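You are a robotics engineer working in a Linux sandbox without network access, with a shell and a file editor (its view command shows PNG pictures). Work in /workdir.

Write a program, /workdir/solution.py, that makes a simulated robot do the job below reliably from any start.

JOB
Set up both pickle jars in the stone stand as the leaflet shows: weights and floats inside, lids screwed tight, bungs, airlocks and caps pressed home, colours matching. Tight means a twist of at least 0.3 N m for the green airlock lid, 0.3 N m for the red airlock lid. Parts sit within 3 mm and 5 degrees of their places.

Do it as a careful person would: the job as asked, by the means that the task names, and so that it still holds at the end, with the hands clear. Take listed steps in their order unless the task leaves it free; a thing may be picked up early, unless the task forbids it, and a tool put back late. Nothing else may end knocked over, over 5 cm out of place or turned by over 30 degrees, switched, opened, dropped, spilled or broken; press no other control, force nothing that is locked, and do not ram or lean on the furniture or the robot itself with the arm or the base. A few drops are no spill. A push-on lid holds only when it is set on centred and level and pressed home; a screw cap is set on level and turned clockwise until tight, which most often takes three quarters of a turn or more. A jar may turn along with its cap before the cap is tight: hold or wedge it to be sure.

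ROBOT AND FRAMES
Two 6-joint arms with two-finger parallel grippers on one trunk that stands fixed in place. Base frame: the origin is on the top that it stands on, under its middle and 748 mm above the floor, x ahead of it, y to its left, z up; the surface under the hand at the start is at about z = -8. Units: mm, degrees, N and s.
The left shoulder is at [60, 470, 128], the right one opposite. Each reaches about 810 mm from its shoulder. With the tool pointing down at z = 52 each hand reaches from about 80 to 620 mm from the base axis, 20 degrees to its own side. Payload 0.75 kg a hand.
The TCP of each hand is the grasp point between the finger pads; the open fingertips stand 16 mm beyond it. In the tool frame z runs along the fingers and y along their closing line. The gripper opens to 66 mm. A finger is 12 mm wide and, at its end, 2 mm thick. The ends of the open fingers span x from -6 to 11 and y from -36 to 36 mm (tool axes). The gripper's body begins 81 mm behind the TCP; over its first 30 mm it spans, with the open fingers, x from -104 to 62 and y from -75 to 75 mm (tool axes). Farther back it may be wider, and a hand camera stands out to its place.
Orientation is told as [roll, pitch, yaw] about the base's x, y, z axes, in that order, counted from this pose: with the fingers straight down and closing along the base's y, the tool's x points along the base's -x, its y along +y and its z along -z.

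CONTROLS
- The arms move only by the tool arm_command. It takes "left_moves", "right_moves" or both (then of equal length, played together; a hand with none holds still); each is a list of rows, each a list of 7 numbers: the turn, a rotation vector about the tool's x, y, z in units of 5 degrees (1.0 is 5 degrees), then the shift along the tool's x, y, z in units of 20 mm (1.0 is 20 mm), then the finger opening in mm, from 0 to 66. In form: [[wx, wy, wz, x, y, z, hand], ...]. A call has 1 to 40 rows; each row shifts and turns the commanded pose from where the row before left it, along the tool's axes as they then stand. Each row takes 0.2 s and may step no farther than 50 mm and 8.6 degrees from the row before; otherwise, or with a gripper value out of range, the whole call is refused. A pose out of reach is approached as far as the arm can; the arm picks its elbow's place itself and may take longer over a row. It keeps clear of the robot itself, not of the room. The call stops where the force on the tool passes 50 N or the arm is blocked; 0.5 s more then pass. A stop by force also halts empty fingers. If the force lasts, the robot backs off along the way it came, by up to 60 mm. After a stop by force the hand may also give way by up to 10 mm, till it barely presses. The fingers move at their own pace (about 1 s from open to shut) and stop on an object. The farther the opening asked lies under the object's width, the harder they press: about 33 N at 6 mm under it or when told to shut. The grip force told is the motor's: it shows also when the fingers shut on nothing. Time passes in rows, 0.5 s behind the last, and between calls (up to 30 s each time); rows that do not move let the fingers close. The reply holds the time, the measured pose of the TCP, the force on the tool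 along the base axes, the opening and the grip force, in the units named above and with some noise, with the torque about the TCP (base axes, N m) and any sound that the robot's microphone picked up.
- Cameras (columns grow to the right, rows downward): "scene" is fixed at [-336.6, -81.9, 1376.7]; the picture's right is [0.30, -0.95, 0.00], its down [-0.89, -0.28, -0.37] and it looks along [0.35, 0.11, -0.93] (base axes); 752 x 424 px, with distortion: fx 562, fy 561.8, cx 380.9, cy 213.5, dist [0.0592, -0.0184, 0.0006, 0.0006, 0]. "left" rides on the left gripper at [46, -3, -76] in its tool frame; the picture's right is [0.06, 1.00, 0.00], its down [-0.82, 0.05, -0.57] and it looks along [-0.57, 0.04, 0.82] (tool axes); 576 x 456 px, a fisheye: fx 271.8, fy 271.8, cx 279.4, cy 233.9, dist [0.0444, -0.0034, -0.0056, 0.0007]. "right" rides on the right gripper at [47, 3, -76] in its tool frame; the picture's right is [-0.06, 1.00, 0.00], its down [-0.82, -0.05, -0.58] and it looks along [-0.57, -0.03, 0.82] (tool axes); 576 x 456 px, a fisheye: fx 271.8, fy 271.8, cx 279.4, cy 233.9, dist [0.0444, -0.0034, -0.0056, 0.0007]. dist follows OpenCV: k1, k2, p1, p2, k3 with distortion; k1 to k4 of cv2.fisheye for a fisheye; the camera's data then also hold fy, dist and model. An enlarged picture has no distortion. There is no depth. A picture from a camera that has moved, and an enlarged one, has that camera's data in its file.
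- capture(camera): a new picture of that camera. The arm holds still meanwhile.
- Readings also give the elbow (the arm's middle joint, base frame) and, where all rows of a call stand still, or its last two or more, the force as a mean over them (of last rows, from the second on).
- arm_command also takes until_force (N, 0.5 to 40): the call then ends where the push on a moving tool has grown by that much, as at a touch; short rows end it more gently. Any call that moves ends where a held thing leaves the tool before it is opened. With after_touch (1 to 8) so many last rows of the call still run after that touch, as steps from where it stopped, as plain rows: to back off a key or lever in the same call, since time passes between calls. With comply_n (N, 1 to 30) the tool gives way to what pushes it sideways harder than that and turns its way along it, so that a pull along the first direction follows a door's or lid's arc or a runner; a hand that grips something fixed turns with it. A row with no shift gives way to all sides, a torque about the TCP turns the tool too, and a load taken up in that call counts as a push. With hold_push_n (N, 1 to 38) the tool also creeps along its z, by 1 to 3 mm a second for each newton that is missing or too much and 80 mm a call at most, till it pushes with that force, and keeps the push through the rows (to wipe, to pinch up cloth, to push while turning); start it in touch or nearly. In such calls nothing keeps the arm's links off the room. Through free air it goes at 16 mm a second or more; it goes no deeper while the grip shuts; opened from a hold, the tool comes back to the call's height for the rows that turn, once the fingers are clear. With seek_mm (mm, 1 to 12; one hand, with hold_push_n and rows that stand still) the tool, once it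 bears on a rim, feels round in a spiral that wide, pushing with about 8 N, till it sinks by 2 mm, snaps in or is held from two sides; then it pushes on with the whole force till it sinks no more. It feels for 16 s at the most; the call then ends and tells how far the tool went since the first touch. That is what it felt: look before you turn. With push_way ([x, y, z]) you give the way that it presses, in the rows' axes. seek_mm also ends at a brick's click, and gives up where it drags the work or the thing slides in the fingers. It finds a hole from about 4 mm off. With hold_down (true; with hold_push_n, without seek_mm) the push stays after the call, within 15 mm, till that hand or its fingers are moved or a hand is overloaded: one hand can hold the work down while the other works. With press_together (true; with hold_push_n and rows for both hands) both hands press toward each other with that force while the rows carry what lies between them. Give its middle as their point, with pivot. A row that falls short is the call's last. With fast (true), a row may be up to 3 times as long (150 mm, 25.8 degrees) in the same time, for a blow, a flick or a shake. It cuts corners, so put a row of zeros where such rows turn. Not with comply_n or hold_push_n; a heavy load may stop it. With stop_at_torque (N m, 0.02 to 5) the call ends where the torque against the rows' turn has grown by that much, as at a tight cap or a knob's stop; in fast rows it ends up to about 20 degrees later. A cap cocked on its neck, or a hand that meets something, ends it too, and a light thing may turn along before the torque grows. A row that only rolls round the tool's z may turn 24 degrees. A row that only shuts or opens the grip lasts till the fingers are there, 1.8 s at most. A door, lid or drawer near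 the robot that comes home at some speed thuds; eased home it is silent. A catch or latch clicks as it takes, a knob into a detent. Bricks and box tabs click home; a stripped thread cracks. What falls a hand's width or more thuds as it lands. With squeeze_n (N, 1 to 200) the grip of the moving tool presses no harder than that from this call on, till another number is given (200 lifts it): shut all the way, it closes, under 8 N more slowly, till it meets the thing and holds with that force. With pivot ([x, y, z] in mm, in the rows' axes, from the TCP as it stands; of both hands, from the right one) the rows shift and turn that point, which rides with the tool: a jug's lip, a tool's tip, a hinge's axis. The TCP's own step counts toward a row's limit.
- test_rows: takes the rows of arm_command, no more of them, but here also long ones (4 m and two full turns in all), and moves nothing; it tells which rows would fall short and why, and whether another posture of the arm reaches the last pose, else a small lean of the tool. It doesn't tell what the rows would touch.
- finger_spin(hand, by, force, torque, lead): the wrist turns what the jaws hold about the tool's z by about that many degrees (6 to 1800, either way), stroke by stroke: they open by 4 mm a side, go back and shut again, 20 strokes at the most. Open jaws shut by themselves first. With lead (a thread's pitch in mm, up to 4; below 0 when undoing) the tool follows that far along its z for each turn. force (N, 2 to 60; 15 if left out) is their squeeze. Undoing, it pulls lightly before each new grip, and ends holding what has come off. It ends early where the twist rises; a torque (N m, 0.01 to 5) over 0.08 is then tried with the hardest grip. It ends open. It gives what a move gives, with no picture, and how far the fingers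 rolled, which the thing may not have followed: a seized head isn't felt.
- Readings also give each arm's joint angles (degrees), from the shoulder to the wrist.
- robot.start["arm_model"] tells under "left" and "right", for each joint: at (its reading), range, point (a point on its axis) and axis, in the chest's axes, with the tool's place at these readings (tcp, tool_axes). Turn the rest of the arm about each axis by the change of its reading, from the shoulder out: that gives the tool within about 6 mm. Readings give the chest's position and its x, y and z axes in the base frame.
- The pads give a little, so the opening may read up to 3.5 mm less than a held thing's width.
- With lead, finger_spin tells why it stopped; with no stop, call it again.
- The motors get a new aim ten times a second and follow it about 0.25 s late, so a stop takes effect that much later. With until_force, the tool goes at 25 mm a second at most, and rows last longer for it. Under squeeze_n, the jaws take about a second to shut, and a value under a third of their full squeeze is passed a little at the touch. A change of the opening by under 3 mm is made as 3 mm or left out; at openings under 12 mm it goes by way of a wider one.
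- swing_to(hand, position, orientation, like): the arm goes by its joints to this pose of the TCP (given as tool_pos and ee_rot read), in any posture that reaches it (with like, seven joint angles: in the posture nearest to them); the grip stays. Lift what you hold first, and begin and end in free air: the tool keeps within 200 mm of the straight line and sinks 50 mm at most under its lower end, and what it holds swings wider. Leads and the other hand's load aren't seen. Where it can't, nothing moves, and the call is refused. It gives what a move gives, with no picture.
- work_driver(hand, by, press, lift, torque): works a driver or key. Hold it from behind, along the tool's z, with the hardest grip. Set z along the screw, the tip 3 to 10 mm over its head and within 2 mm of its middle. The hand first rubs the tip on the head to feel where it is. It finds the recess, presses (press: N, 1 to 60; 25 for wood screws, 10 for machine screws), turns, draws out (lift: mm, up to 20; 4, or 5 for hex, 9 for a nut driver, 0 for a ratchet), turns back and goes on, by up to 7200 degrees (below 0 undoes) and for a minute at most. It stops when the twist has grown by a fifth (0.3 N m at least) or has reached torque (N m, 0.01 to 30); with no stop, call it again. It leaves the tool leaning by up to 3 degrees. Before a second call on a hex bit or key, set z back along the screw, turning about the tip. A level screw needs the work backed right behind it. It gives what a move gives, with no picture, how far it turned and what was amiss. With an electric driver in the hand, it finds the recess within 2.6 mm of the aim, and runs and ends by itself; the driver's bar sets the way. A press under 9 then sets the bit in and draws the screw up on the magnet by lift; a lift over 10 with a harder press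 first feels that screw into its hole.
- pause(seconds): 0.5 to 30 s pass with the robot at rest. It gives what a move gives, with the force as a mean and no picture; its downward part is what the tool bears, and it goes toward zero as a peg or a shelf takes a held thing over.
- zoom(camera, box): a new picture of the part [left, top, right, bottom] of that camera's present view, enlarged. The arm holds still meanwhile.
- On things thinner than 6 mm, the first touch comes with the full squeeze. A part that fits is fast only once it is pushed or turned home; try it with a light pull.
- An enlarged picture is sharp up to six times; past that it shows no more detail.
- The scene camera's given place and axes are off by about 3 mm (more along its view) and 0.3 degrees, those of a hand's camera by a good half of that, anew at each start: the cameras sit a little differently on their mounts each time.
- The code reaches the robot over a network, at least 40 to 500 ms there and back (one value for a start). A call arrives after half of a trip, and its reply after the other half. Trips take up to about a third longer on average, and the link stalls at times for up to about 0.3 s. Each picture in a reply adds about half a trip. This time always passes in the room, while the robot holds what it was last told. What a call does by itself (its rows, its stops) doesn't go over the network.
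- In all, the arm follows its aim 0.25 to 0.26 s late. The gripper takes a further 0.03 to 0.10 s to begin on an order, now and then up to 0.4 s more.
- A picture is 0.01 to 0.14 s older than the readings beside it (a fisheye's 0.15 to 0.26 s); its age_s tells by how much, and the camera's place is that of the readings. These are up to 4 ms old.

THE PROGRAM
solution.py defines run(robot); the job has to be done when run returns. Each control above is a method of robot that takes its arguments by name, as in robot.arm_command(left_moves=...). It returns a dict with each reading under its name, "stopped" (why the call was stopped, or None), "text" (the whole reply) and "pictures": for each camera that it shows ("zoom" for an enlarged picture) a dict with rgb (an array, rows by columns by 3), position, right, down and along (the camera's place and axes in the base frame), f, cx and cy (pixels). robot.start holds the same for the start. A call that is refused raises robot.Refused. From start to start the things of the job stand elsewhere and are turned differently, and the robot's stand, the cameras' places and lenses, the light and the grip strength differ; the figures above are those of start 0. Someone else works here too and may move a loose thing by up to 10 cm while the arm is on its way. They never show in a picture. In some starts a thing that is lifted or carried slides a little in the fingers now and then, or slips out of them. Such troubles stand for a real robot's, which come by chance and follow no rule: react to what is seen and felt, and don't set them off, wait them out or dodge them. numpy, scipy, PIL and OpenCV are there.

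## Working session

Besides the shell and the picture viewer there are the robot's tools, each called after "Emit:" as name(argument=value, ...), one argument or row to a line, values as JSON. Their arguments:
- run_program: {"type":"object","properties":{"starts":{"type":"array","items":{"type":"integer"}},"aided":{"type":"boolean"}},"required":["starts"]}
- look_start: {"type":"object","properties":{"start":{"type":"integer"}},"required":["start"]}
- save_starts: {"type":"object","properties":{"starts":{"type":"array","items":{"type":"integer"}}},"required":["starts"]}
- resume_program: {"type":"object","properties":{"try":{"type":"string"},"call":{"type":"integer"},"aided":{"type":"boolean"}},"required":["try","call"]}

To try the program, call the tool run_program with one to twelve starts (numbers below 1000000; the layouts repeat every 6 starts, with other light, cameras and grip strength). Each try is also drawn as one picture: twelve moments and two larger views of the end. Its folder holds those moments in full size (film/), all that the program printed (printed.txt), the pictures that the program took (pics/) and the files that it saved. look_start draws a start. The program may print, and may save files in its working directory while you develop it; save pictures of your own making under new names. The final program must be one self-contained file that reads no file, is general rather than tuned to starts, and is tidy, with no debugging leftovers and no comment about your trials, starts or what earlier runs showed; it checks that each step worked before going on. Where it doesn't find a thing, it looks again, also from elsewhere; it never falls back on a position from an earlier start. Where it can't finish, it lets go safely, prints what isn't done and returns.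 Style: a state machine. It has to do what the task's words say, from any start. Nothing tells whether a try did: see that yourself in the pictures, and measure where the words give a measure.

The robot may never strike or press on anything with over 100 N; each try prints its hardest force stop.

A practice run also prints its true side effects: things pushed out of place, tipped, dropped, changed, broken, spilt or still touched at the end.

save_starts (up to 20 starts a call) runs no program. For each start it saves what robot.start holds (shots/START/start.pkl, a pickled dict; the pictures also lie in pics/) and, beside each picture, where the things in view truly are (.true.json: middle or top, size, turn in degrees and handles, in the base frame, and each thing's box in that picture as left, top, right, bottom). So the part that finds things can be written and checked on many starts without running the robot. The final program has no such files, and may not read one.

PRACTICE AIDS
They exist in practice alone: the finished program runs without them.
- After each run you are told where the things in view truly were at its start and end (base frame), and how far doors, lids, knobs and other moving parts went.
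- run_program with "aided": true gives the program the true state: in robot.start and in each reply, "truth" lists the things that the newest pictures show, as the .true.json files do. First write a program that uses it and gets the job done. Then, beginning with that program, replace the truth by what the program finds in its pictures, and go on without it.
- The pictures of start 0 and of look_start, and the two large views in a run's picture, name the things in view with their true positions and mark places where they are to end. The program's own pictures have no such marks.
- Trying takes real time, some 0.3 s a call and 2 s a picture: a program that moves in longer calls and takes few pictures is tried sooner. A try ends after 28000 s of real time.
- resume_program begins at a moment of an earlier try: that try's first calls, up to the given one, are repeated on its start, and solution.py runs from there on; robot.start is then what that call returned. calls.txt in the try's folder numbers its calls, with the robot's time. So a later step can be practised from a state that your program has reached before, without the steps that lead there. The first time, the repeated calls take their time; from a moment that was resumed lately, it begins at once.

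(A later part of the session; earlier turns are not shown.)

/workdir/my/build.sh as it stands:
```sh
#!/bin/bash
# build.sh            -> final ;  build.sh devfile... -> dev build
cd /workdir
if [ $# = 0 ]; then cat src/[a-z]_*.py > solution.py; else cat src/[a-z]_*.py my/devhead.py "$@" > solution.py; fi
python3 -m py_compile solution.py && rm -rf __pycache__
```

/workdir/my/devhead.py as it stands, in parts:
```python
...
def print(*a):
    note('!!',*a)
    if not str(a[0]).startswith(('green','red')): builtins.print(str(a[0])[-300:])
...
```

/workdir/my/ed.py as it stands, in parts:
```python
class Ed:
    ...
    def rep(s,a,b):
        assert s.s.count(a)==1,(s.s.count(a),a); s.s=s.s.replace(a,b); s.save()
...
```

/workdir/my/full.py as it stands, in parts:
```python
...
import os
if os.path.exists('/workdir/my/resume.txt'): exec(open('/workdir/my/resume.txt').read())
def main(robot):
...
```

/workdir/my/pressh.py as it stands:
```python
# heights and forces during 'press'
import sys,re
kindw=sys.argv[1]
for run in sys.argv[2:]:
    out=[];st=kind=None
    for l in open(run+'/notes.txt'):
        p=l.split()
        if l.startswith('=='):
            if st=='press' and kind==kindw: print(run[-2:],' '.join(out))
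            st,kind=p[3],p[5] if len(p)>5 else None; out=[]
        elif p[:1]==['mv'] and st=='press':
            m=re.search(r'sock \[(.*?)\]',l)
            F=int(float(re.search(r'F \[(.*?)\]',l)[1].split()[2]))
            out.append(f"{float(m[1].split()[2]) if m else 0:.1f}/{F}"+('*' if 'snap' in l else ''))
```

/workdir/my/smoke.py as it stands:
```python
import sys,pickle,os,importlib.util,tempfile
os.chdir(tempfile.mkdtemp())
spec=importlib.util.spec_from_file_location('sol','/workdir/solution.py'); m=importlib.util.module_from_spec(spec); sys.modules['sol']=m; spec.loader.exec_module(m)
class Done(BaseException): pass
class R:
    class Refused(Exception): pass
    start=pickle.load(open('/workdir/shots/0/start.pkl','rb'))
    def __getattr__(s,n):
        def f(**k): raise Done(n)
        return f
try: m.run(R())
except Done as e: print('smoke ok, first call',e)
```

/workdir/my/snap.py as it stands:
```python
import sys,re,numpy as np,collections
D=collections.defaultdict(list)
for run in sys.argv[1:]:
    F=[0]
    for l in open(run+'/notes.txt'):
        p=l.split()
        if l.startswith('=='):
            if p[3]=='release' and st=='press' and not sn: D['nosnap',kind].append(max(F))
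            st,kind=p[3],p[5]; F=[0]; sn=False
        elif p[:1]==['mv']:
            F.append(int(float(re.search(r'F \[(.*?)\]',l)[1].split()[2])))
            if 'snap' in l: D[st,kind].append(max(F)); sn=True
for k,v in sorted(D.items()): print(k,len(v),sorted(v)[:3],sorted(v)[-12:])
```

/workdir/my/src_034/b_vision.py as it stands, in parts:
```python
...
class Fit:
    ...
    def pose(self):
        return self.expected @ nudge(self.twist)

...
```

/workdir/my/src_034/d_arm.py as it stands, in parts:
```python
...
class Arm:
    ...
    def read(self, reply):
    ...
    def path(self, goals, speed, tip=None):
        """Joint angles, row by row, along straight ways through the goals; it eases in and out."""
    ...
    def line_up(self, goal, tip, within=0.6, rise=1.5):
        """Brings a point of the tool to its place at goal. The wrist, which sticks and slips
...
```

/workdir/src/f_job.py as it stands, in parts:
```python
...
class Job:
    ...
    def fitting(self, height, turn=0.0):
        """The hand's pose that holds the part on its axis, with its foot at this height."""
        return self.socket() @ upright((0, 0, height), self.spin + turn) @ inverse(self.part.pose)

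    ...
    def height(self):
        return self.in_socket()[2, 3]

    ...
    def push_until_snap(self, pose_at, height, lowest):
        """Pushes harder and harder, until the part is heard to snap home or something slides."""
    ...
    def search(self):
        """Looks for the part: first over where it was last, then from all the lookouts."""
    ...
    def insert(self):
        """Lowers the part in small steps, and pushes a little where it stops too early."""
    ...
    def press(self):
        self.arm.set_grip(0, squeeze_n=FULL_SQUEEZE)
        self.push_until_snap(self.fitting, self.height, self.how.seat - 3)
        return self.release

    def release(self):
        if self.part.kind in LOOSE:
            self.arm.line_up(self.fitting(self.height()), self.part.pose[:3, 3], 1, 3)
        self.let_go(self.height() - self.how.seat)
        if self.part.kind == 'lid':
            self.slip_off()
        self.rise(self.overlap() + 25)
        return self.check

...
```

```bash
cd /workdir && python3 my/pressh.py airlock runs/034_start*; python3 my/pressh.py cap runs/034_start*
```

```text
69 3.1/1 2.6/18 2.5/26 2.2/25 1.6/24* 1.7/5
69 3.5/5 3.2/9 3.2/14 3.1/22 3.0/22 2.9/27 2.8/29 2.2/32* 2.2/2
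70 3.3/4 2.9/20 2.9/15 2.9/17 2.8/20 2.8/24 1.3/33* 1.4/6
70 3.8/7 3.4/9 3.2/13 3.2/19 3.4/20 3.2/28 2.2/25* 2.4/3
71 3.4/3 3.1/11 3.1/18 3.0/19 1.8/25 -2.4/24 -3.1/11
71 3.6/8 3.4/9 3.3/21 3.2/24 2.9/22 1.9/26 -3.8/26* -4.3/11
72 3.7/-2 3.3/9 2.4/16* 2.4/6
72 3.5/5 3.3/10 3.2/13 3.4/16 3.3/26 2.3/28* 2.4/2
73 3.7/6 3.1/19 3.3/15 3.1/17 3.0/23 2.6/25 -0.7/26 -7.0/26 -7.0/11
73 3.3/4 3.0/10 2.8/20 2.7/25 2.4/22 0.6/26 -3.9/26 -4.6/13
74 3.2/4 3.1/12 3.1/14 3.0/19 3.1/27 1.7/26* 1.8/5
74 3.8/3 3.9/10 3.8/20 3.8/18 3.8/25 3.6/28 2.4/28* 2.2/1
75 3.9/3 3.8/15 2.8/24* 2.9/4
75 3.8/1 3.6/9 3.5/16 3.5/17 2.5/26* 2.6/7
76 3.4/12 3.3/9 3.2/11 3.2/15 3.2/22 1.4/22 -2.3/26 -2.1/10
76 3.9/8 3.7/11 3.6/14 3.2/17 3.0/23 0.6/25 -5.5/24 -6.5/10
77 3.3/8 3.2/13 3.0/21 2.4/25 2.4/22 0.6/25 -5.0/24 -5.7/12
77 3.6/3 3.5/11 3.3/23 3.5/21 3.3/23 0.7/23 -3.3/26 -3.8/10
78 3.0/4 2.7/10 2.0/18* 2.1/13
78 3.3/6 2.2/7* 2.3/1
79 3.2/2 3.1/8 3.1/10 2.9/24 1.9/28* 1.9/12
79 3.9/2 3.4/11 3.4/14 3.3/21 3.2/21 3.1/23 2.5/27* 2.6/3
80 3.6/2 3.5/18 3.5/17 3.5/18 3.5/19 3.4/22 3.4/25 2.1/28* 2.2/4
80 3.8/5 3.8/13 4.0/11 3.8/25 3.7/25 2.6/23* 2.6/5
69 65.3/7 64.0/10* 64.1/5
69 65.6/4 64.2/20* 64.2/13
70 65.6/10 65.4/22 65.4/22 65.2/29 64.5/31 62.6/22* 62.6/11
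70 66.1/5 65.6/11 65.5/14 65.5/20 65.4/24 65.1/25 63.7/31* 63.8/6
71 66.1/5 65.2/13 65.0/20 61.1/21 61.8/10
71 65.3/4 64.8/19 64.6/24 62.3/24 58.5/22 58.3/20
72 65.4/5 65.3/7 65.0/22 64.1/14* 64.2/5
72 66.0/3 65.9/18 65.7/16 65.7/17 65.6/20 64.6/24* 64.8/3
73 65.7/-2 65.1/12 65.1/16 64.1/24* 64.1/11
73 66.0/3 65.2/9 65.1/16 64.1/21* 64.2/10
74 65.5/2 64.7/14 64.7/17 64.7/20 64.9/19 64.5/28 61.8/25 57.0/28 56.3/8
74 66.1/-2 65.5/22 65.5/22 64.0/27 63.0/26 58.1/24 58.1/15
75 65.0/13 64.9/9 64.9/14 64.8/18 64.6/18 64.6/23 63.6/27* 64.0/10
75 65.5/4 65.0/15 65.0/14 64.9/23 64.7/27 63.9/22* 64.1/7
76 66.2/6 65.6/11 65.4/15 64.5/16* 64.6/5
76 65.3/3 64.7/20 64.8/18 62.7/22 61.0/20 61.2/9
77 64.9/5 64.7/15 64.6/16 63.9/16* 64.0/4
77 65.0/4 64.9/14 64.9/16 63.6/17* 62.9/8
78 66.3/0 64.6/19* 64.7/11
78 64.7/8 63.7/11* 63.8/11
79 65.4/3 64.1/20* 64.1/13
79 65.7/5 65.2/19 64.5/20* 64.6/15
80 65.1/5 64.0/17* 64.0/5
80 65.7/4 65.5/13 64.6/14* 64.5/11
```

```bash
cd /workdir && python3 - <<'EOF'
import sys
sys.path.insert(0,'/workdir/my'); from ed import Ed
print(open('/workdir/my/ed.py').read())
e=Ed('f_job.py')
e.rep("self.push_until_snap(self.fitting, self.height, self.how.seat - 3)","self.push_until_snap(self.fitting, self.height, self.how.seat - 1.2)")
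e=Ed('f_job.py')
e.rep("""            self.arm.line_up(self.fitting(self.height()), self.part.pose[:3, 3], 1, 3)
""","""            level = max(self.height(), self.how.seat + self.how.short)
            self.arm.line_up(self.fitting(level), self.part.pose[:3, 3], 1, 2)
""")
EOF
diff -r src my/src_034; rm -rf my/__pycache__; my/build.sh my/full.py; ls my/resume.txt
```

```text
class Ed:
    def __init__(s,f): s.f='/workdir/src/'+f; s.s=open(s.f).read()
    def rep(s,a,b):
        assert s.s.count(a)==1,(s.s.count(a),a); s.s=s.s.replace(a,b); s.save()
    def span(s,a,b,new):
        i=s.s.index(a); j=s.s.index(b,i); s.s=s.s[:i]+new+s.s[j:]; s.save()
    def save(s): open(s.f,'w').write(s.s)

diff -r src/f_job.py my/src_034/f_job.py
490c490
<         self.push_until_snap(self.fitting, self.height, self.how.seat - 1.2)
---
>         self.push_until_snap(self.fitting, self.height, self.how.seat - 3)
495,496c495
<             level = max(self.height(), self.how.seat + self.how.short)
<             self.arm.line_up(self.fitting(level), self.part.pose[:3, 3], 1, 2)
---
>             self.arm.line_up(self.fitting(self.height()), self.part.pose[:3, 3], 1, 3)ls: cannot access 'my/resume.txt': No such file or directory
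```

Emit:
run_program(
  starts=[59,71,73,76,77,79],
  aided=true,
)

```text
start 59: the program ran to its end; ended at 905 s after 535 calls; force stops 0; side effects: none; picture: runs/035_start59/film.png
truly, at the start (base frame, mm): jar stand middle [130.0, -1.0, 11.0], turned -101.0 degrees; green tomato jar middle [227.0, 190.0, 70.0], turned -89.0 degrees; pickle weight middle [231.0, 300.0, 17.0], turned -89.0 degrees; airlock float middle [37.0, 245.0, 21.0], turned -89.0 degrees; red pepper jar middle [210.0, -191.0, 70.0], turned -100.0 degrees; pickle weight middle [197.0, -300.0, 17.0], turned -100.0 degrees; airlock float middle [13.0, -216.0, 21.0], turned -100.0 degrees; green airlock lid middle [133.0, 188.0, 15.0], turned -89.0 degrees; green bung middle [53.0, 182.0, 15.0], turned -89.0 degrees; green airlock middle [141.0, 304.0, 43.0], turned -89.0 degrees; green airlock cap middle [51.0, 308.0, 10.0], turned -89.0 degrees; red airlock lid middle [116.0, -175.0, 15.0], turned -100.0 degrees; red bung middle [38.0, -157.0, 15.0], turned -100.0 degrees; red airlock middle [107.0, -290.0, 43.0], turned -100.0 degrees; red airlock cap middle [17.0, -281.0, 10.0], turned -100.0 degrees; pickling leaflet middle [432.0, -45.0, 127.0], turned -94.0 degrees
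truly, at the end (base frame, mm): jar stand middle [130.0, -3.0, 11.0], turned -102.0 degrees; green tomato jar middle [141.0, 49.0, 72.0], turned -104.0 degrees; pickle weight middle [141.0, 48.0, 121.0], turned -128.0 degrees; red pepper jar middle [120.0, -54.0, 72.0], turned -103.0 degrees; pickle weight middle [120.0, -54.0, 121.0], turned -149.0 degrees; airlock float middle [119.0, -55.0, 191.0], turned -103.0 degrees; green airlock lid middle [141.0, 49.0, 135.0], turned -32.0 degrees; green bung middle [141.0, 49.0, 149.0], turned -112.0 degrees; green airlock middle [141.0, 49.0, 177.0], turned -92.0 degrees; green airlock cap middle [141.0, 48.0, 211.0], turned -94.0 degrees; red airlock lid middle [120.0, -54.0, 135.0], turned -110.0 degrees; red bung middle [120.0, -54.0, 149.0], turned 127.0 degrees; red airlock middle [120.0, -54.0, 177.0], turned -102.0 degrees; red airlock cap middle [120.0, -54.0, 211.0], turned -103.0 degrees; tomato board middle [137.0, 244.0, 9.0], turned -89.0 degrees; pepper board middle [112.0, -232.0, 9.0], turned -99.0 degrees
Both jars are set up.

start 71: the program ran to its end; ended at 1060 s after 677 calls; force stops 0; side effects: none; picture: runs/035_start71/film.png
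truly, at the start (base frame, mm): jar stand middle [130.0, -1.0, 11.0], turned -101.0 degrees; green tomato jar middle [227.0, 190.0, 70.0], turned -89.0 degrees; pickle weight middle [231.0, 300.0, 17.0], turned -89.0 degrees; airlock float middle [37.0, 245.0, 21.0], turned -89.0 degrees; red pepper jar middle [210.0, -191.0, 70.0], turned -100.0 degrees; pickle weight middle [197.0, -300.0, 17.0], turned -100.0 degrees; airlock float middle [13.0, -216.0, 21.0], turned -100.0 degrees; green airlock lid middle [133.0, 188.0, 15.0], turned -89.0 degrees; green bung middle [53.0, 182.0, 15.0], turned -89.0 degrees; green airlock middle [141.0, 304.0, 43.0], turned -89.0 degrees; green airlock cap middle [51.0, 308.0, 10.0], turned -89.0 degrees; red airlock lid middle [116.0, -175.0, 15.0], turned -100.0 degrees; red bung middle [38.0, -157.0, 15.0], turned -100.0 degrees; red airlock middle [107.0, -290.0, 43.0], turned -100.0 degrees; red airlock cap middle [17.0, -281.0, 10.0], turned -100.0 degrees; pickling leaflet middle [432.0, -45.0, 127.0], turned -94.0 degrees
truly, at the end (base frame, mm): jar stand middle [130.0, -2.0, 11.0], turned -101.0 degrees; green tomato jar middle [140.0, 49.0, 72.0], turned -103.0 degrees; pickle weight middle [140.0, 48.0, 121.0], turned -127.0 degrees; red pepper jar middle [119.0, -53.0, 72.0], turned -102.0 degrees; pickle weight middle [120.0, -53.0, 121.0], turned -47.0 degrees; airlock float middle [120.0, -55.0, 191.0], turned -105.0 degrees; green airlock lid middle [140.0, 49.0, 135.0], turned -31.0 degrees; green bung middle [140.0, 49.0, 149.0], turned -115.0 degrees; green airlock middle [140.0, 49.0, 177.0], turned -87.0 degrees; green airlock cap middle [140.0, 49.0, 211.0], turned -96.0 degrees; red airlock lid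 middle [119.0, -53.0, 135.0], turned -111.0 degrees; red bung middle [119.0, -53.0, 149.0], turned 125.0 degrees; red airlock middle [119.0, -53.0, 177.0], turned -104.0 degrees; red airlock cap middle [119.0, -53.0, 211.0], turned -102.0 degrees; tomato board middle [137.0, 244.0, 9.0], turned -89.0 degrees; pepper board middle [112.0, -230.0, 9.0], turned -100.0 degrees
Both jars are set up.

start 73: the program ran to its end; ended at 943 s after 602 calls; force stops 0; side effects: none; picture: runs/035_start73/film.png
truly, at the start (base frame, mm): jar stand middle [158.0, -9.0, 13.0], turned -68.0 degrees; green tomato jar middle [217.0, 181.0, 72.0], turned -87.0 degrees; pickle weight middle [215.0, 291.0, 19.0], turned -87.0 degrees; airlock float middle [24.0, 228.0, 23.0], turned -87.0 degrees; red pepper jar middle [281.0, -193.0, 72.0], turned -86.0 degrees; pickle weight middle [293.0, -302.0, 19.0], turned -86.0 degrees; airlock float middle [95.0, -263.0, 23.0], turned -86.0 degrees; green airlock lid middle [122.0, 175.0, 17.0], turned -87.0 degrees; green bung middle [42.0, 166.0, 16.0], turned -87.0 degrees; green airlock middle [125.0, 291.0, 44.0], turned -87.0 degrees; green airlock cap middle [35.0, 291.0, 12.0], turned -87.0 degrees; red airlock lid middle [186.0, -199.0, 17.0], turned -86.0 degrees; red bung middle [106.0, -199.0, 16.0], turned -86.0 degrees; red airlock middle [203.0, -313.0, 44.0], turned -86.0 degrees; red airlock cap middle [114.0, -325.0, 12.0], turned -86.0 degrees; pickling leaflet middle [430.0, -45.0, 128.0], turned -84.0 degrees
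truly, at the end (base frame, mm): jar stand middle [158.0, -9.0, 13.0], turned -68.0 degrees; green tomato jar middle [138.0, 39.0, 74.0], turned -68.0 degrees; pickle weight middle [139.0, 39.0, 123.0], turned -122.0 degrees; red pepper jar middle [177.0, -58.0, 74.0], turned -68.0 degrees; pickle weight middle [176.0, -58.0, 123.0], turned -52.0 degrees; airlock float middle [176.0, -58.0, 193.0], turned -83.0 degrees; green airlock lid middle [138.0, 39.0, 137.0], turned 174.0 degrees; green bung middle [138.0, 39.0, 151.0], turned -53.0 degrees; green airlock middle [138.0, 39.0, 179.0], turned -83.0 degrees; green airlock cap middle [138.0, 39.0, 213.0], turned -86.0 degrees; red airlock lid middle [177.0, -58.0, 137.0], turned -149.0 degrees; red bung middle [177.0, -58.0, 151.0], turned -80.0 degrees; red airlock middle [177.0, -58.0, 179.0], turned -79.0 degrees; red airlock cap middle [177.0, -58.0, 213.0], turned -83.0 degrees; pepper board middle [193.0, -254.0, 11.0], turned -86.0 degrees; tomato board middle [124.0, 231.0, 11.0], turned -87.0 degrees
Both jars are set up.

start 76: the program ran to its end; ended at 1051 s after 617 calls; force stops 0; side effects: none; picture: runs/035_start76/film.png
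truly, at the start (base frame, mm): jar stand middle [168.0, -22.0, 13.0], turned -82.0 degrees; green tomato jar middle [194.0, 178.0, 72.0], turned -85.0 degrees; pickle weight middle [190.0, 288.0, 19.0], turned -85.0 degrees; airlock float middle [0.0, 220.0, 23.0], turned -85.0 degrees; red pepper jar middle [192.0, -202.0, 72.0], turned -92.0 degrees; pickle weight middle [193.0, -312.0, 19.0], turned -92.0 degrees; airlock float middle [0.0, -254.0, 23.0], turned -92.0 degrees; green airlock lid middle [99.0, 170.0, 17.0], turned -85.0 degrees; green bung middle [20.0, 158.0, 16.0], turned -85.0 degrees; green airlock middle [100.0, 285.0, 44.0], turned -85.0 degrees; green airlock cap middle [9.0, 284.0, 12.0], turned -85.0 degrees; red airlock lid middle [97.0, -199.0, 17.0], turned -92.0 degrees; red bung middle [17.0, -191.0, 16.0], turned -92.0 degrees; red airlock middle [103.0, -314.0, 44.0], turned -92.0 degrees; red airlock cap middle [13.0, -317.0, 12.0], turned -92.0 degrees; pickling leaflet middle [381.0, -1.0, 129.0], turned -91.0 degrees
truly, at the end (base frame, mm): jar stand middle [168.0, -22.0, 13.0], turned -83.0 degrees; green tomato jar middle [161.0, 30.0, 74.0], turned -85.0 degrees; red pepper jar middle [175.0, -74.0, 74.0], turned -83.0 degrees; pickle weight middle [175.0, -73.0, 123.0], turned -59.0 degrees; green airlock lid middle [161.0, 30.0, 137.0], turned -156.0 degrees; green bung middle [161.0, 30.0, 151.0], turned -94.0 degrees; green airlock middle [161.0, 30.0, 179.0], turned -84.0 degrees; green airlock cap middle [161.0, 30.0, 213.0], turned -86.0 degrees; red airlock lid middle [175.0, -74.0, 137.0], turned 89.0 degrees; red bung middle [175.0, -74.0, 151.0], turned -91.0 degrees; red airlock middle [175.0, -74.0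, 179.0], turned -96.0 degrees; red airlock cap middle [175.0, -74.0, 213.0], turned -98.0 degrees; tomato board middle [100.0, 225.0, 11.0], turned -85.0 degrees; pepper board middle [100.0, -255.0, 11.0], turned -92.0 degrees; checked towel middle [325.0, -611.0, 18.0], its own corners [[297.0, -605.0, -3.0], [416.0, -550.0, -3.0], [431.0, -639.0, -3.0], [188.0, -719.0, -3.0]], 23% lying open; pickling leaflet middle [381.0, -1.0, 129.0], turned -91.0 degrees
Both jars are set up.

start 77: the program ran to its end; ended at 916 s after 611 calls; force stops 0; side effects: none; picture: runs/035_start77/film.png
truly, at the start (base frame, mm): jar stand middle [130.0, -1.0, 11.0], turned -101.0 degrees; green tomato jar middle [228.0, 190.0, 70.0], turned -89.0 degrees; pickle weight middle [231.0, 300.0, 17.0], turned -89.0 degrees; airlock float middle [37.0, 245.0, 21.0], turned -89.0 degrees; red pepper jar middle [210.0, -191.0, 70.0], turned -100.0 degrees; pickle weight middle [197.0, -300.0, 17.0], turned -100.0 degrees; airlock float middle [13.0, -216.0, 21.0], turned -100.0 degrees; green airlock lid middle [133.0, 188.0, 15.0], turned -89.0 degrees; green bung middle [53.0, 182.0, 15.0], turned -89.0 degrees; green airlock middle [141.0, 304.0, 43.0], turned -89.0 degrees; green airlock cap middle [51.0, 308.0, 10.0], turned -89.0 degrees; red airlock lid middle [116.0, -175.0, 15.0], turned -100.0 degrees; red bung middle [38.0, -157.0, 15.0], turned -100.0 degrees; red airlock middle [107.0, -290.0, 43.0], turned -100.0 degrees; red airlock cap middle [17.0, -281.0, 10.0], turned -100.0 degrees; pickling leaflet middle [432.0, -45.0, 127.0], turned -94.0 degrees
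truly, at the end (base frame, mm): jar stand middle [130.0, -1.0, 11.0], turned -101.0 degrees; green tomato jar middle [140.0, 50.0, 72.0], turned -103.0 degrees; pickle weight middle [140.0, 49.0, 121.0], turned -127.0 degrees; red pepper jar middle [120.0, -53.0, 72.0], turned -102.0 degrees; pickle weight middle [120.0, -52.0, 121.0], turned -148.0 degrees; airlock float middle [120.0, -52.0, 191.0], turned -102.0 degrees; green airlock lid middle [140.0, 50.0, 135.0], turned -27.0 degrees; green bung middle [140.0, 50.0, 149.0], turned -123.0 degrees; green airlock middle [140.0, 50.0, 177.0], turned -94.0 degrees; green airlock cap middle [140.0, 50.0, 211.0], turned -93.0 degrees; red airlock lid middle [120.0, -53.0, 135.0], turned -111.0 degrees; red bung middle [120.0, -53.0, 149.0], turned 122.0 degrees; red airlock middle [120.0, -53.0, 177.0], turned -103.0 degrees; red airlock cap middle [120.0, -53.0, 211.0], turned -102.0 degrees; tomato board middle [138.0, 245.0, 9.0], turned -89.0 degrees; pepper board middle [111.0, -229.0, 9.0], turned -100.0 degrees
Both jars are set up.

start 79: the program ran to its end; ended at 1124 s after 570 calls; force stops 0; side effects: none; picture: runs/035_start79/film.png
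truly, at the start (base frame, mm): jar stand middle [158.0, -9.0, 13.0], turned -68.0 degrees; green tomato jar middle [217.0, 181.0, 72.0], turned -87.0 degrees; pickle weight middle [215.0, 291.0, 19.0], turned -87.0 degrees; airlock float middle [24.0, 228.0, 23.0], turned -87.0 degrees; red pepper jar middle [280.0, -193.0, 72.0], turned -86.0 degrees; pickle weight middle [293.0, -302.0, 19.0], turned -86.0 degrees; airlock float middle [95.0, -263.0, 23.0], turned -86.0 degrees; green airlock lid middle [122.0, 175.0, 17.0], turned -87.0 degrees; green bung middle [42.0, 166.0, 16.0], turned -87.0 degrees; green airlock middle [125.0, 291.0, 44.0], turned -87.0 degrees; green airlock cap middle [35.0, 291.0, 12.0], turned -87.0 degrees; red airlock lid middle [186.0, -199.0, 17.0], turned -86.0 degrees; red bung middle [106.0, -199.0, 16.0], turned -86.0 degrees; red airlock middle [203.0, -313.0, 44.0], turned -86.0 degrees; red airlock cap middle [114.0, -325.0, 12.0], turned -86.0 degrees; pickling leaflet middle [430.0, -45.0, 128.0], turned -84.0 degrees
truly, at the end (base frame, mm): jar stand middle [158.0, -10.0, 13.0], turned -68.0 degrees; green tomato jar middle [138.0, 39.0, 74.0], turned -69.0 degrees; pickle weight middle [138.0, 37.0, 123.0], turned -123.0 degrees; red pepper jar middle [177.0, -58.0, 74.0], turned -68.0 degrees; pickle weight middle [177.0, -59.0, 123.0], turned -53.0 degrees; green airlock lid middle [138.0, 39.0, 137.0], turned 172.0 degrees; green bung middle [138.0, 39.0, 151.0], turned -65.0 degrees; green airlock middle [138.0, 39.0, 179.0], turned -86.0 degrees; green airlock cap middle [138.0, 39.0, 213.0], turned -85.0 degrees; red airlock lid middle [177.0, -58.0, 137.0], turned -147.0 degrees; red bung middle [177.0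, -58.0, 151.0], turned -63.0 degrees; red airlock middle [177.0, -58.0, 179.0], turned -79.0 degrees; red airlock cap middle [177.0, -58.0, 213.0], turned -82.0 degrees; pepper board middle [195.0, -254.0, 11.0], turned -86.0 degrees; tomato board middle [124.0, 231.0, 11.0], turned -87.0 degrees; pickling leaflet middle [430.0, -45.0, 128.0], turned -84.0 degrees
Both jars are set up.
```

```bash
cd /workdir && python3 my/sum.py runs/035_start* | cut -c1-330; python3 my/snap.py runs/035_start*; cat my/off.py | head -30; python3 my/off.py runs/035_start* | tail -20
```

```text
035_start59 {'snap': 6} Fmax 30  truth ok | turned 546 twist 0.51; turned 546 twist 0.38; red float [-1.7 0.2 0.5] t0.4  |  | setbacks []
035_start71 {'snap': 6} Fmax 34 tamptamptamptamptamptamp truth ok | green jar [-0.2 -0.1 1.7] t0.6 ; turned 549 twist 0.55; turned 555 twist 0.38; green bung [-0. -0. 2.] t0.1 ; red bung [-0.  0.1 1.9] t0.3  |  | setbacks []
035_start73 {'snap': 6} Fmax 31 tamptamptamptamp truth ok | turned 543 twist 0.39; turned 549 twist 0.45; green bung [0.1 0.2 1.8] t0.2 ; red bung [-0.2 -0.2 1.9] t0.1  | 525 cap:F 0.05/1.00 s1.2 c0.0 | setbacks ['525 green cap: it is not where it was']
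035_start76 {'snap': 6} Fmax 31 tamptamptamptamp truth ok | turned 550 twist 0.71; turned 547 twist 0.60; red bung [-0.1 -0.2 2. ] t0.1 ; red airlock [-0.  0.1 1.9] t0.4  | 151 lid:F 0.03/1.00 s0.2 c0.0 | setbacks ['151 green lid: it is not where it was']
035_start77 {'snap': 6} Fmax 43 tamptamptamptamp truth ok | turned 553 twist 0.59; turned 552 twist 0.64; green bung [0.2 0.1 1.8] t0.1 ; red bung [-0.1 -0.1 1.8] t0.3 ; red airlock [-0.6 0.  1.9] t0.2  |  | setbacks []
035_start79 {'snap': 6} Fmax 28  truth ok | turned 543 twist 0.52; turned 545 twist 0.48 |  | setbacks []
('nosnap', 'airlock') 8 [24, 24, 25] [24, 24, 25, 25, 25, 25, 26, 27]
('nosnap', 'bung') 7 [22, 26, 26] [22, 26, 26, 28, 28, 30, 43]
('nosnap', 'cap') 3 [22, 24, 24] [22, 24, 24]
('press', 'airlock') 4 [25, 25, 28] [25, 25, 28, 29]
('press', 'bung') 5 [23, 24, 26] [23, 24, 26, 27, 27]
('press', 'cap') 9 [15, 19, 20] [15, 19, 20, 20, 21, 21, 23, 27, 30]
('tamp', 'airlock') 8 [24, 26, 28] [24, 26, 28, 28, 30, 30, 30, 31]
('tamp', 'bung') 7 [24, 25, 29] [24, 25, 29, 31, 33, 34, 36]
('tamp', 'cap') 3 [27, 28, 32] [27, 28, 32]
# true offsets of weights and floats from the jar axis, averaged over all readings after placing
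import sys,pickle,numpy as np
np.set_printoptions(precision=1,suppress=True)
A={}
for run in sys.argv[1:]:
    try: L=pickle.load(open(run+'/log.pkl','rb'))
    except Exception: continue
    O={}
    for _,_,r in L:
        T=[t for t in r.get('truth') or [] if 'size' in t]
        for t in T:
            k=t['name'].split()[-1]
            if k in('weight','float'):
                for j in T:
                    if j['name'].split()[-1]==('jar' if k=='weight' else 'airlock'):
                        d=np.subtract(t['centre'],j['centre'])
                        if np.linalg.norm(d[:2])<6 and abs(d[2]-(49 if k=='weight' else 13.5))<1.1: O.setdefault((k,j['name'][0]),[]).append(d[:2])
    print(run[5:],' '.join(f'{k[0][0]}{k[1]} {v[0]}>{v[-1]}' for k,v in O.items()).replace('. ',' ').replace('.]',']').replace('[ ','['))
    for k,v in O.items(): A.setdefault(k,[]).append(np.mean(np.unique(v,axis=0),0))
for k,v in A.items(): print(k,len(v),np.mean(v,0),np.std(v,0).round(2),np.linalg.norm(v,axis=1).max())
035_start59 wg [1 0]>[0 -1] wr [1 0]>[0 0] fg [0 0]>[0 -1] fr [-1 -1]>[-1 -1]
035_start71 wg [0 -1]>[0 -1] wr [0 0]>[1 0] fg [1 -1]>[1 0] fr [0 -1]>[1 -2]
035_start73 wg [0 -1]>[1 0] wr [0 0]>[-1  0] fg [0 1]>[0 1] fr [-1  0]>[-1  0]
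035_start76 wg [0 -1]>[0 -1] wr [0 -1]>[0 1] fg [0 -1]>[0 -1] fr [-1 -1]>[-1 -1]
035_start77 wg [0 0]>[0 -1] wr [0 0]>[0 1] fg [0 0]>[0 0] fr [0 1]>[0 1]
035_start79 wg [-1 -1]>[0 -2] wr [0 -1]>[0 -1] fg [-1  1]>[-1  1] fr [0 -1]>[0 0]
('weight', 'g') 6 [ 0.2 -0.8] [0.4 0.3] 1.3743685418725535
('weight', 'r') 6 [-0.1 -0.2] [0.3 0.5] 1.118033988749895
('float', 'g') 6 [-0.1  0. ] [0.5 0.9] 1.5
('float', 'r') 6 [-0.2 -0.5] [0.5 0.7] 1.5811388300841898
```

```bash
cd /workdir && cat > my/tw.py <<'EOF'
import sys,re,numpy as np
for run in sys.argv[1:]:
    st=None; S={}
    for l in open(run+'/notes.txt'):
        p=l.split()
        if l.startswith('=='): st,col=p[3],p[4]
        elif p[:1]==['mv'] and st in('screw','tighten'):
            S.setdefault((col,st),[]).append(float(re.search(r' T (\S+)',l)[1]))
    for col in('green','red'):
        a,b=S.get((col,'screw'),[]),S.get((col,'tighten'),[])
        print(run[-2:],col[0],'free',' '.join(f'{v*100:.0f}' for v in a if v>0.0)[:40],'| tighten',' '.join(f'{v*100:.0f}' for v in b))
EOF
python3 my/tw.py runs/035_start*
```

```text
59 g free 3 2 3 1 3 | tighten 5 5 10 22 24 24 28 28 26 27 27 28 30 42 60 6
59 r free 5 4 2 3 5 3 2 5 | tighten 5 1 -1 0 0 10 8 19 23 18 24 22 24 26 24 24 27 25 51 11
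71 g free 5 5 7 8 2 1 2 5 4 | tighten 7 8 12 23 26 27 26 34 32 36 34 36 42 38 40 41 51 59 11
71 r free 9 5 7 1 11 3 5 2 8 | tighten 5 1 2 -6 4 10 4 16 18 13 25 29 4 23 25 24 30 29 32 39 28 48 11
73 g free 6 4 1 7 4 4 | tighten 4 1 9 17 22 28 26 29 27 29 27 50 12
73 r free 8 4 8 1 5 | tighten 10 8 4 22 21 25 21 29 23 12 24 30 30 27 37 52 4
76 g free 7 2 9 2 | tighten 8 5 10 24 19 27 28 35 37 37 40 41 43 42 49 46 51 47 58 66 75 2
76 r free 8 1 1 5 7 5 6 | tighten 8 11 13 22 37 33 36 41 38 43 41 43 44 45 42 56 64 13
77 g free 11 3 3 1 10 | tighten 5 8 15 25 26 31 31 37 36 34 35 28 25 16 19 42 39 42 50 52 47 55 57 61 4
77 r free 7 3 1 12 4 2 4 6 | tighten 6 -1 -3 -3 0 4 6 12 27 12 29 35 29 33 34 37 42 46 52 55 52 56 60 56 58 59 69 15
79 g free 9 9 6 9 4 3 7 | tighten 4 5 8 17 24 26 29 31 32 30 31 32 71 23
79 r free 5 4 1 1 4 5 5 | tighten 1 5 16 17 16 26 23 21 30 31 23 22 29 29 40 55 15
```

```bash
cd /workdir && rm -rf my/src_035 && cp -r src my/src_035 && my/build.sh && python3 my/smoke.py; rm -rf __pycache__ my/__pycache__; wc solution.py; grep -n -i -E "truth|open\(|pickle\.|debug|imwrite|start [0-9]|TODO|trial" solution.py; awk 'length>100' solution.py | wc -l; python3 -m pyflakes solution.py 2>&1 | head; tail -5 solution.py; md5sum solution.py
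```

```text
smoke ok, first call arm_command
 1685  9231 78906 solution.py
0
python3.13: No module named pyflakes
        print('Not done: ' + ', '.join(left) if left else 'Both jars are set up.')


def run(robot):
    Job(robot).run()
5cba41d233d2de74ab77d0b1d11afaa4  solution.py
```

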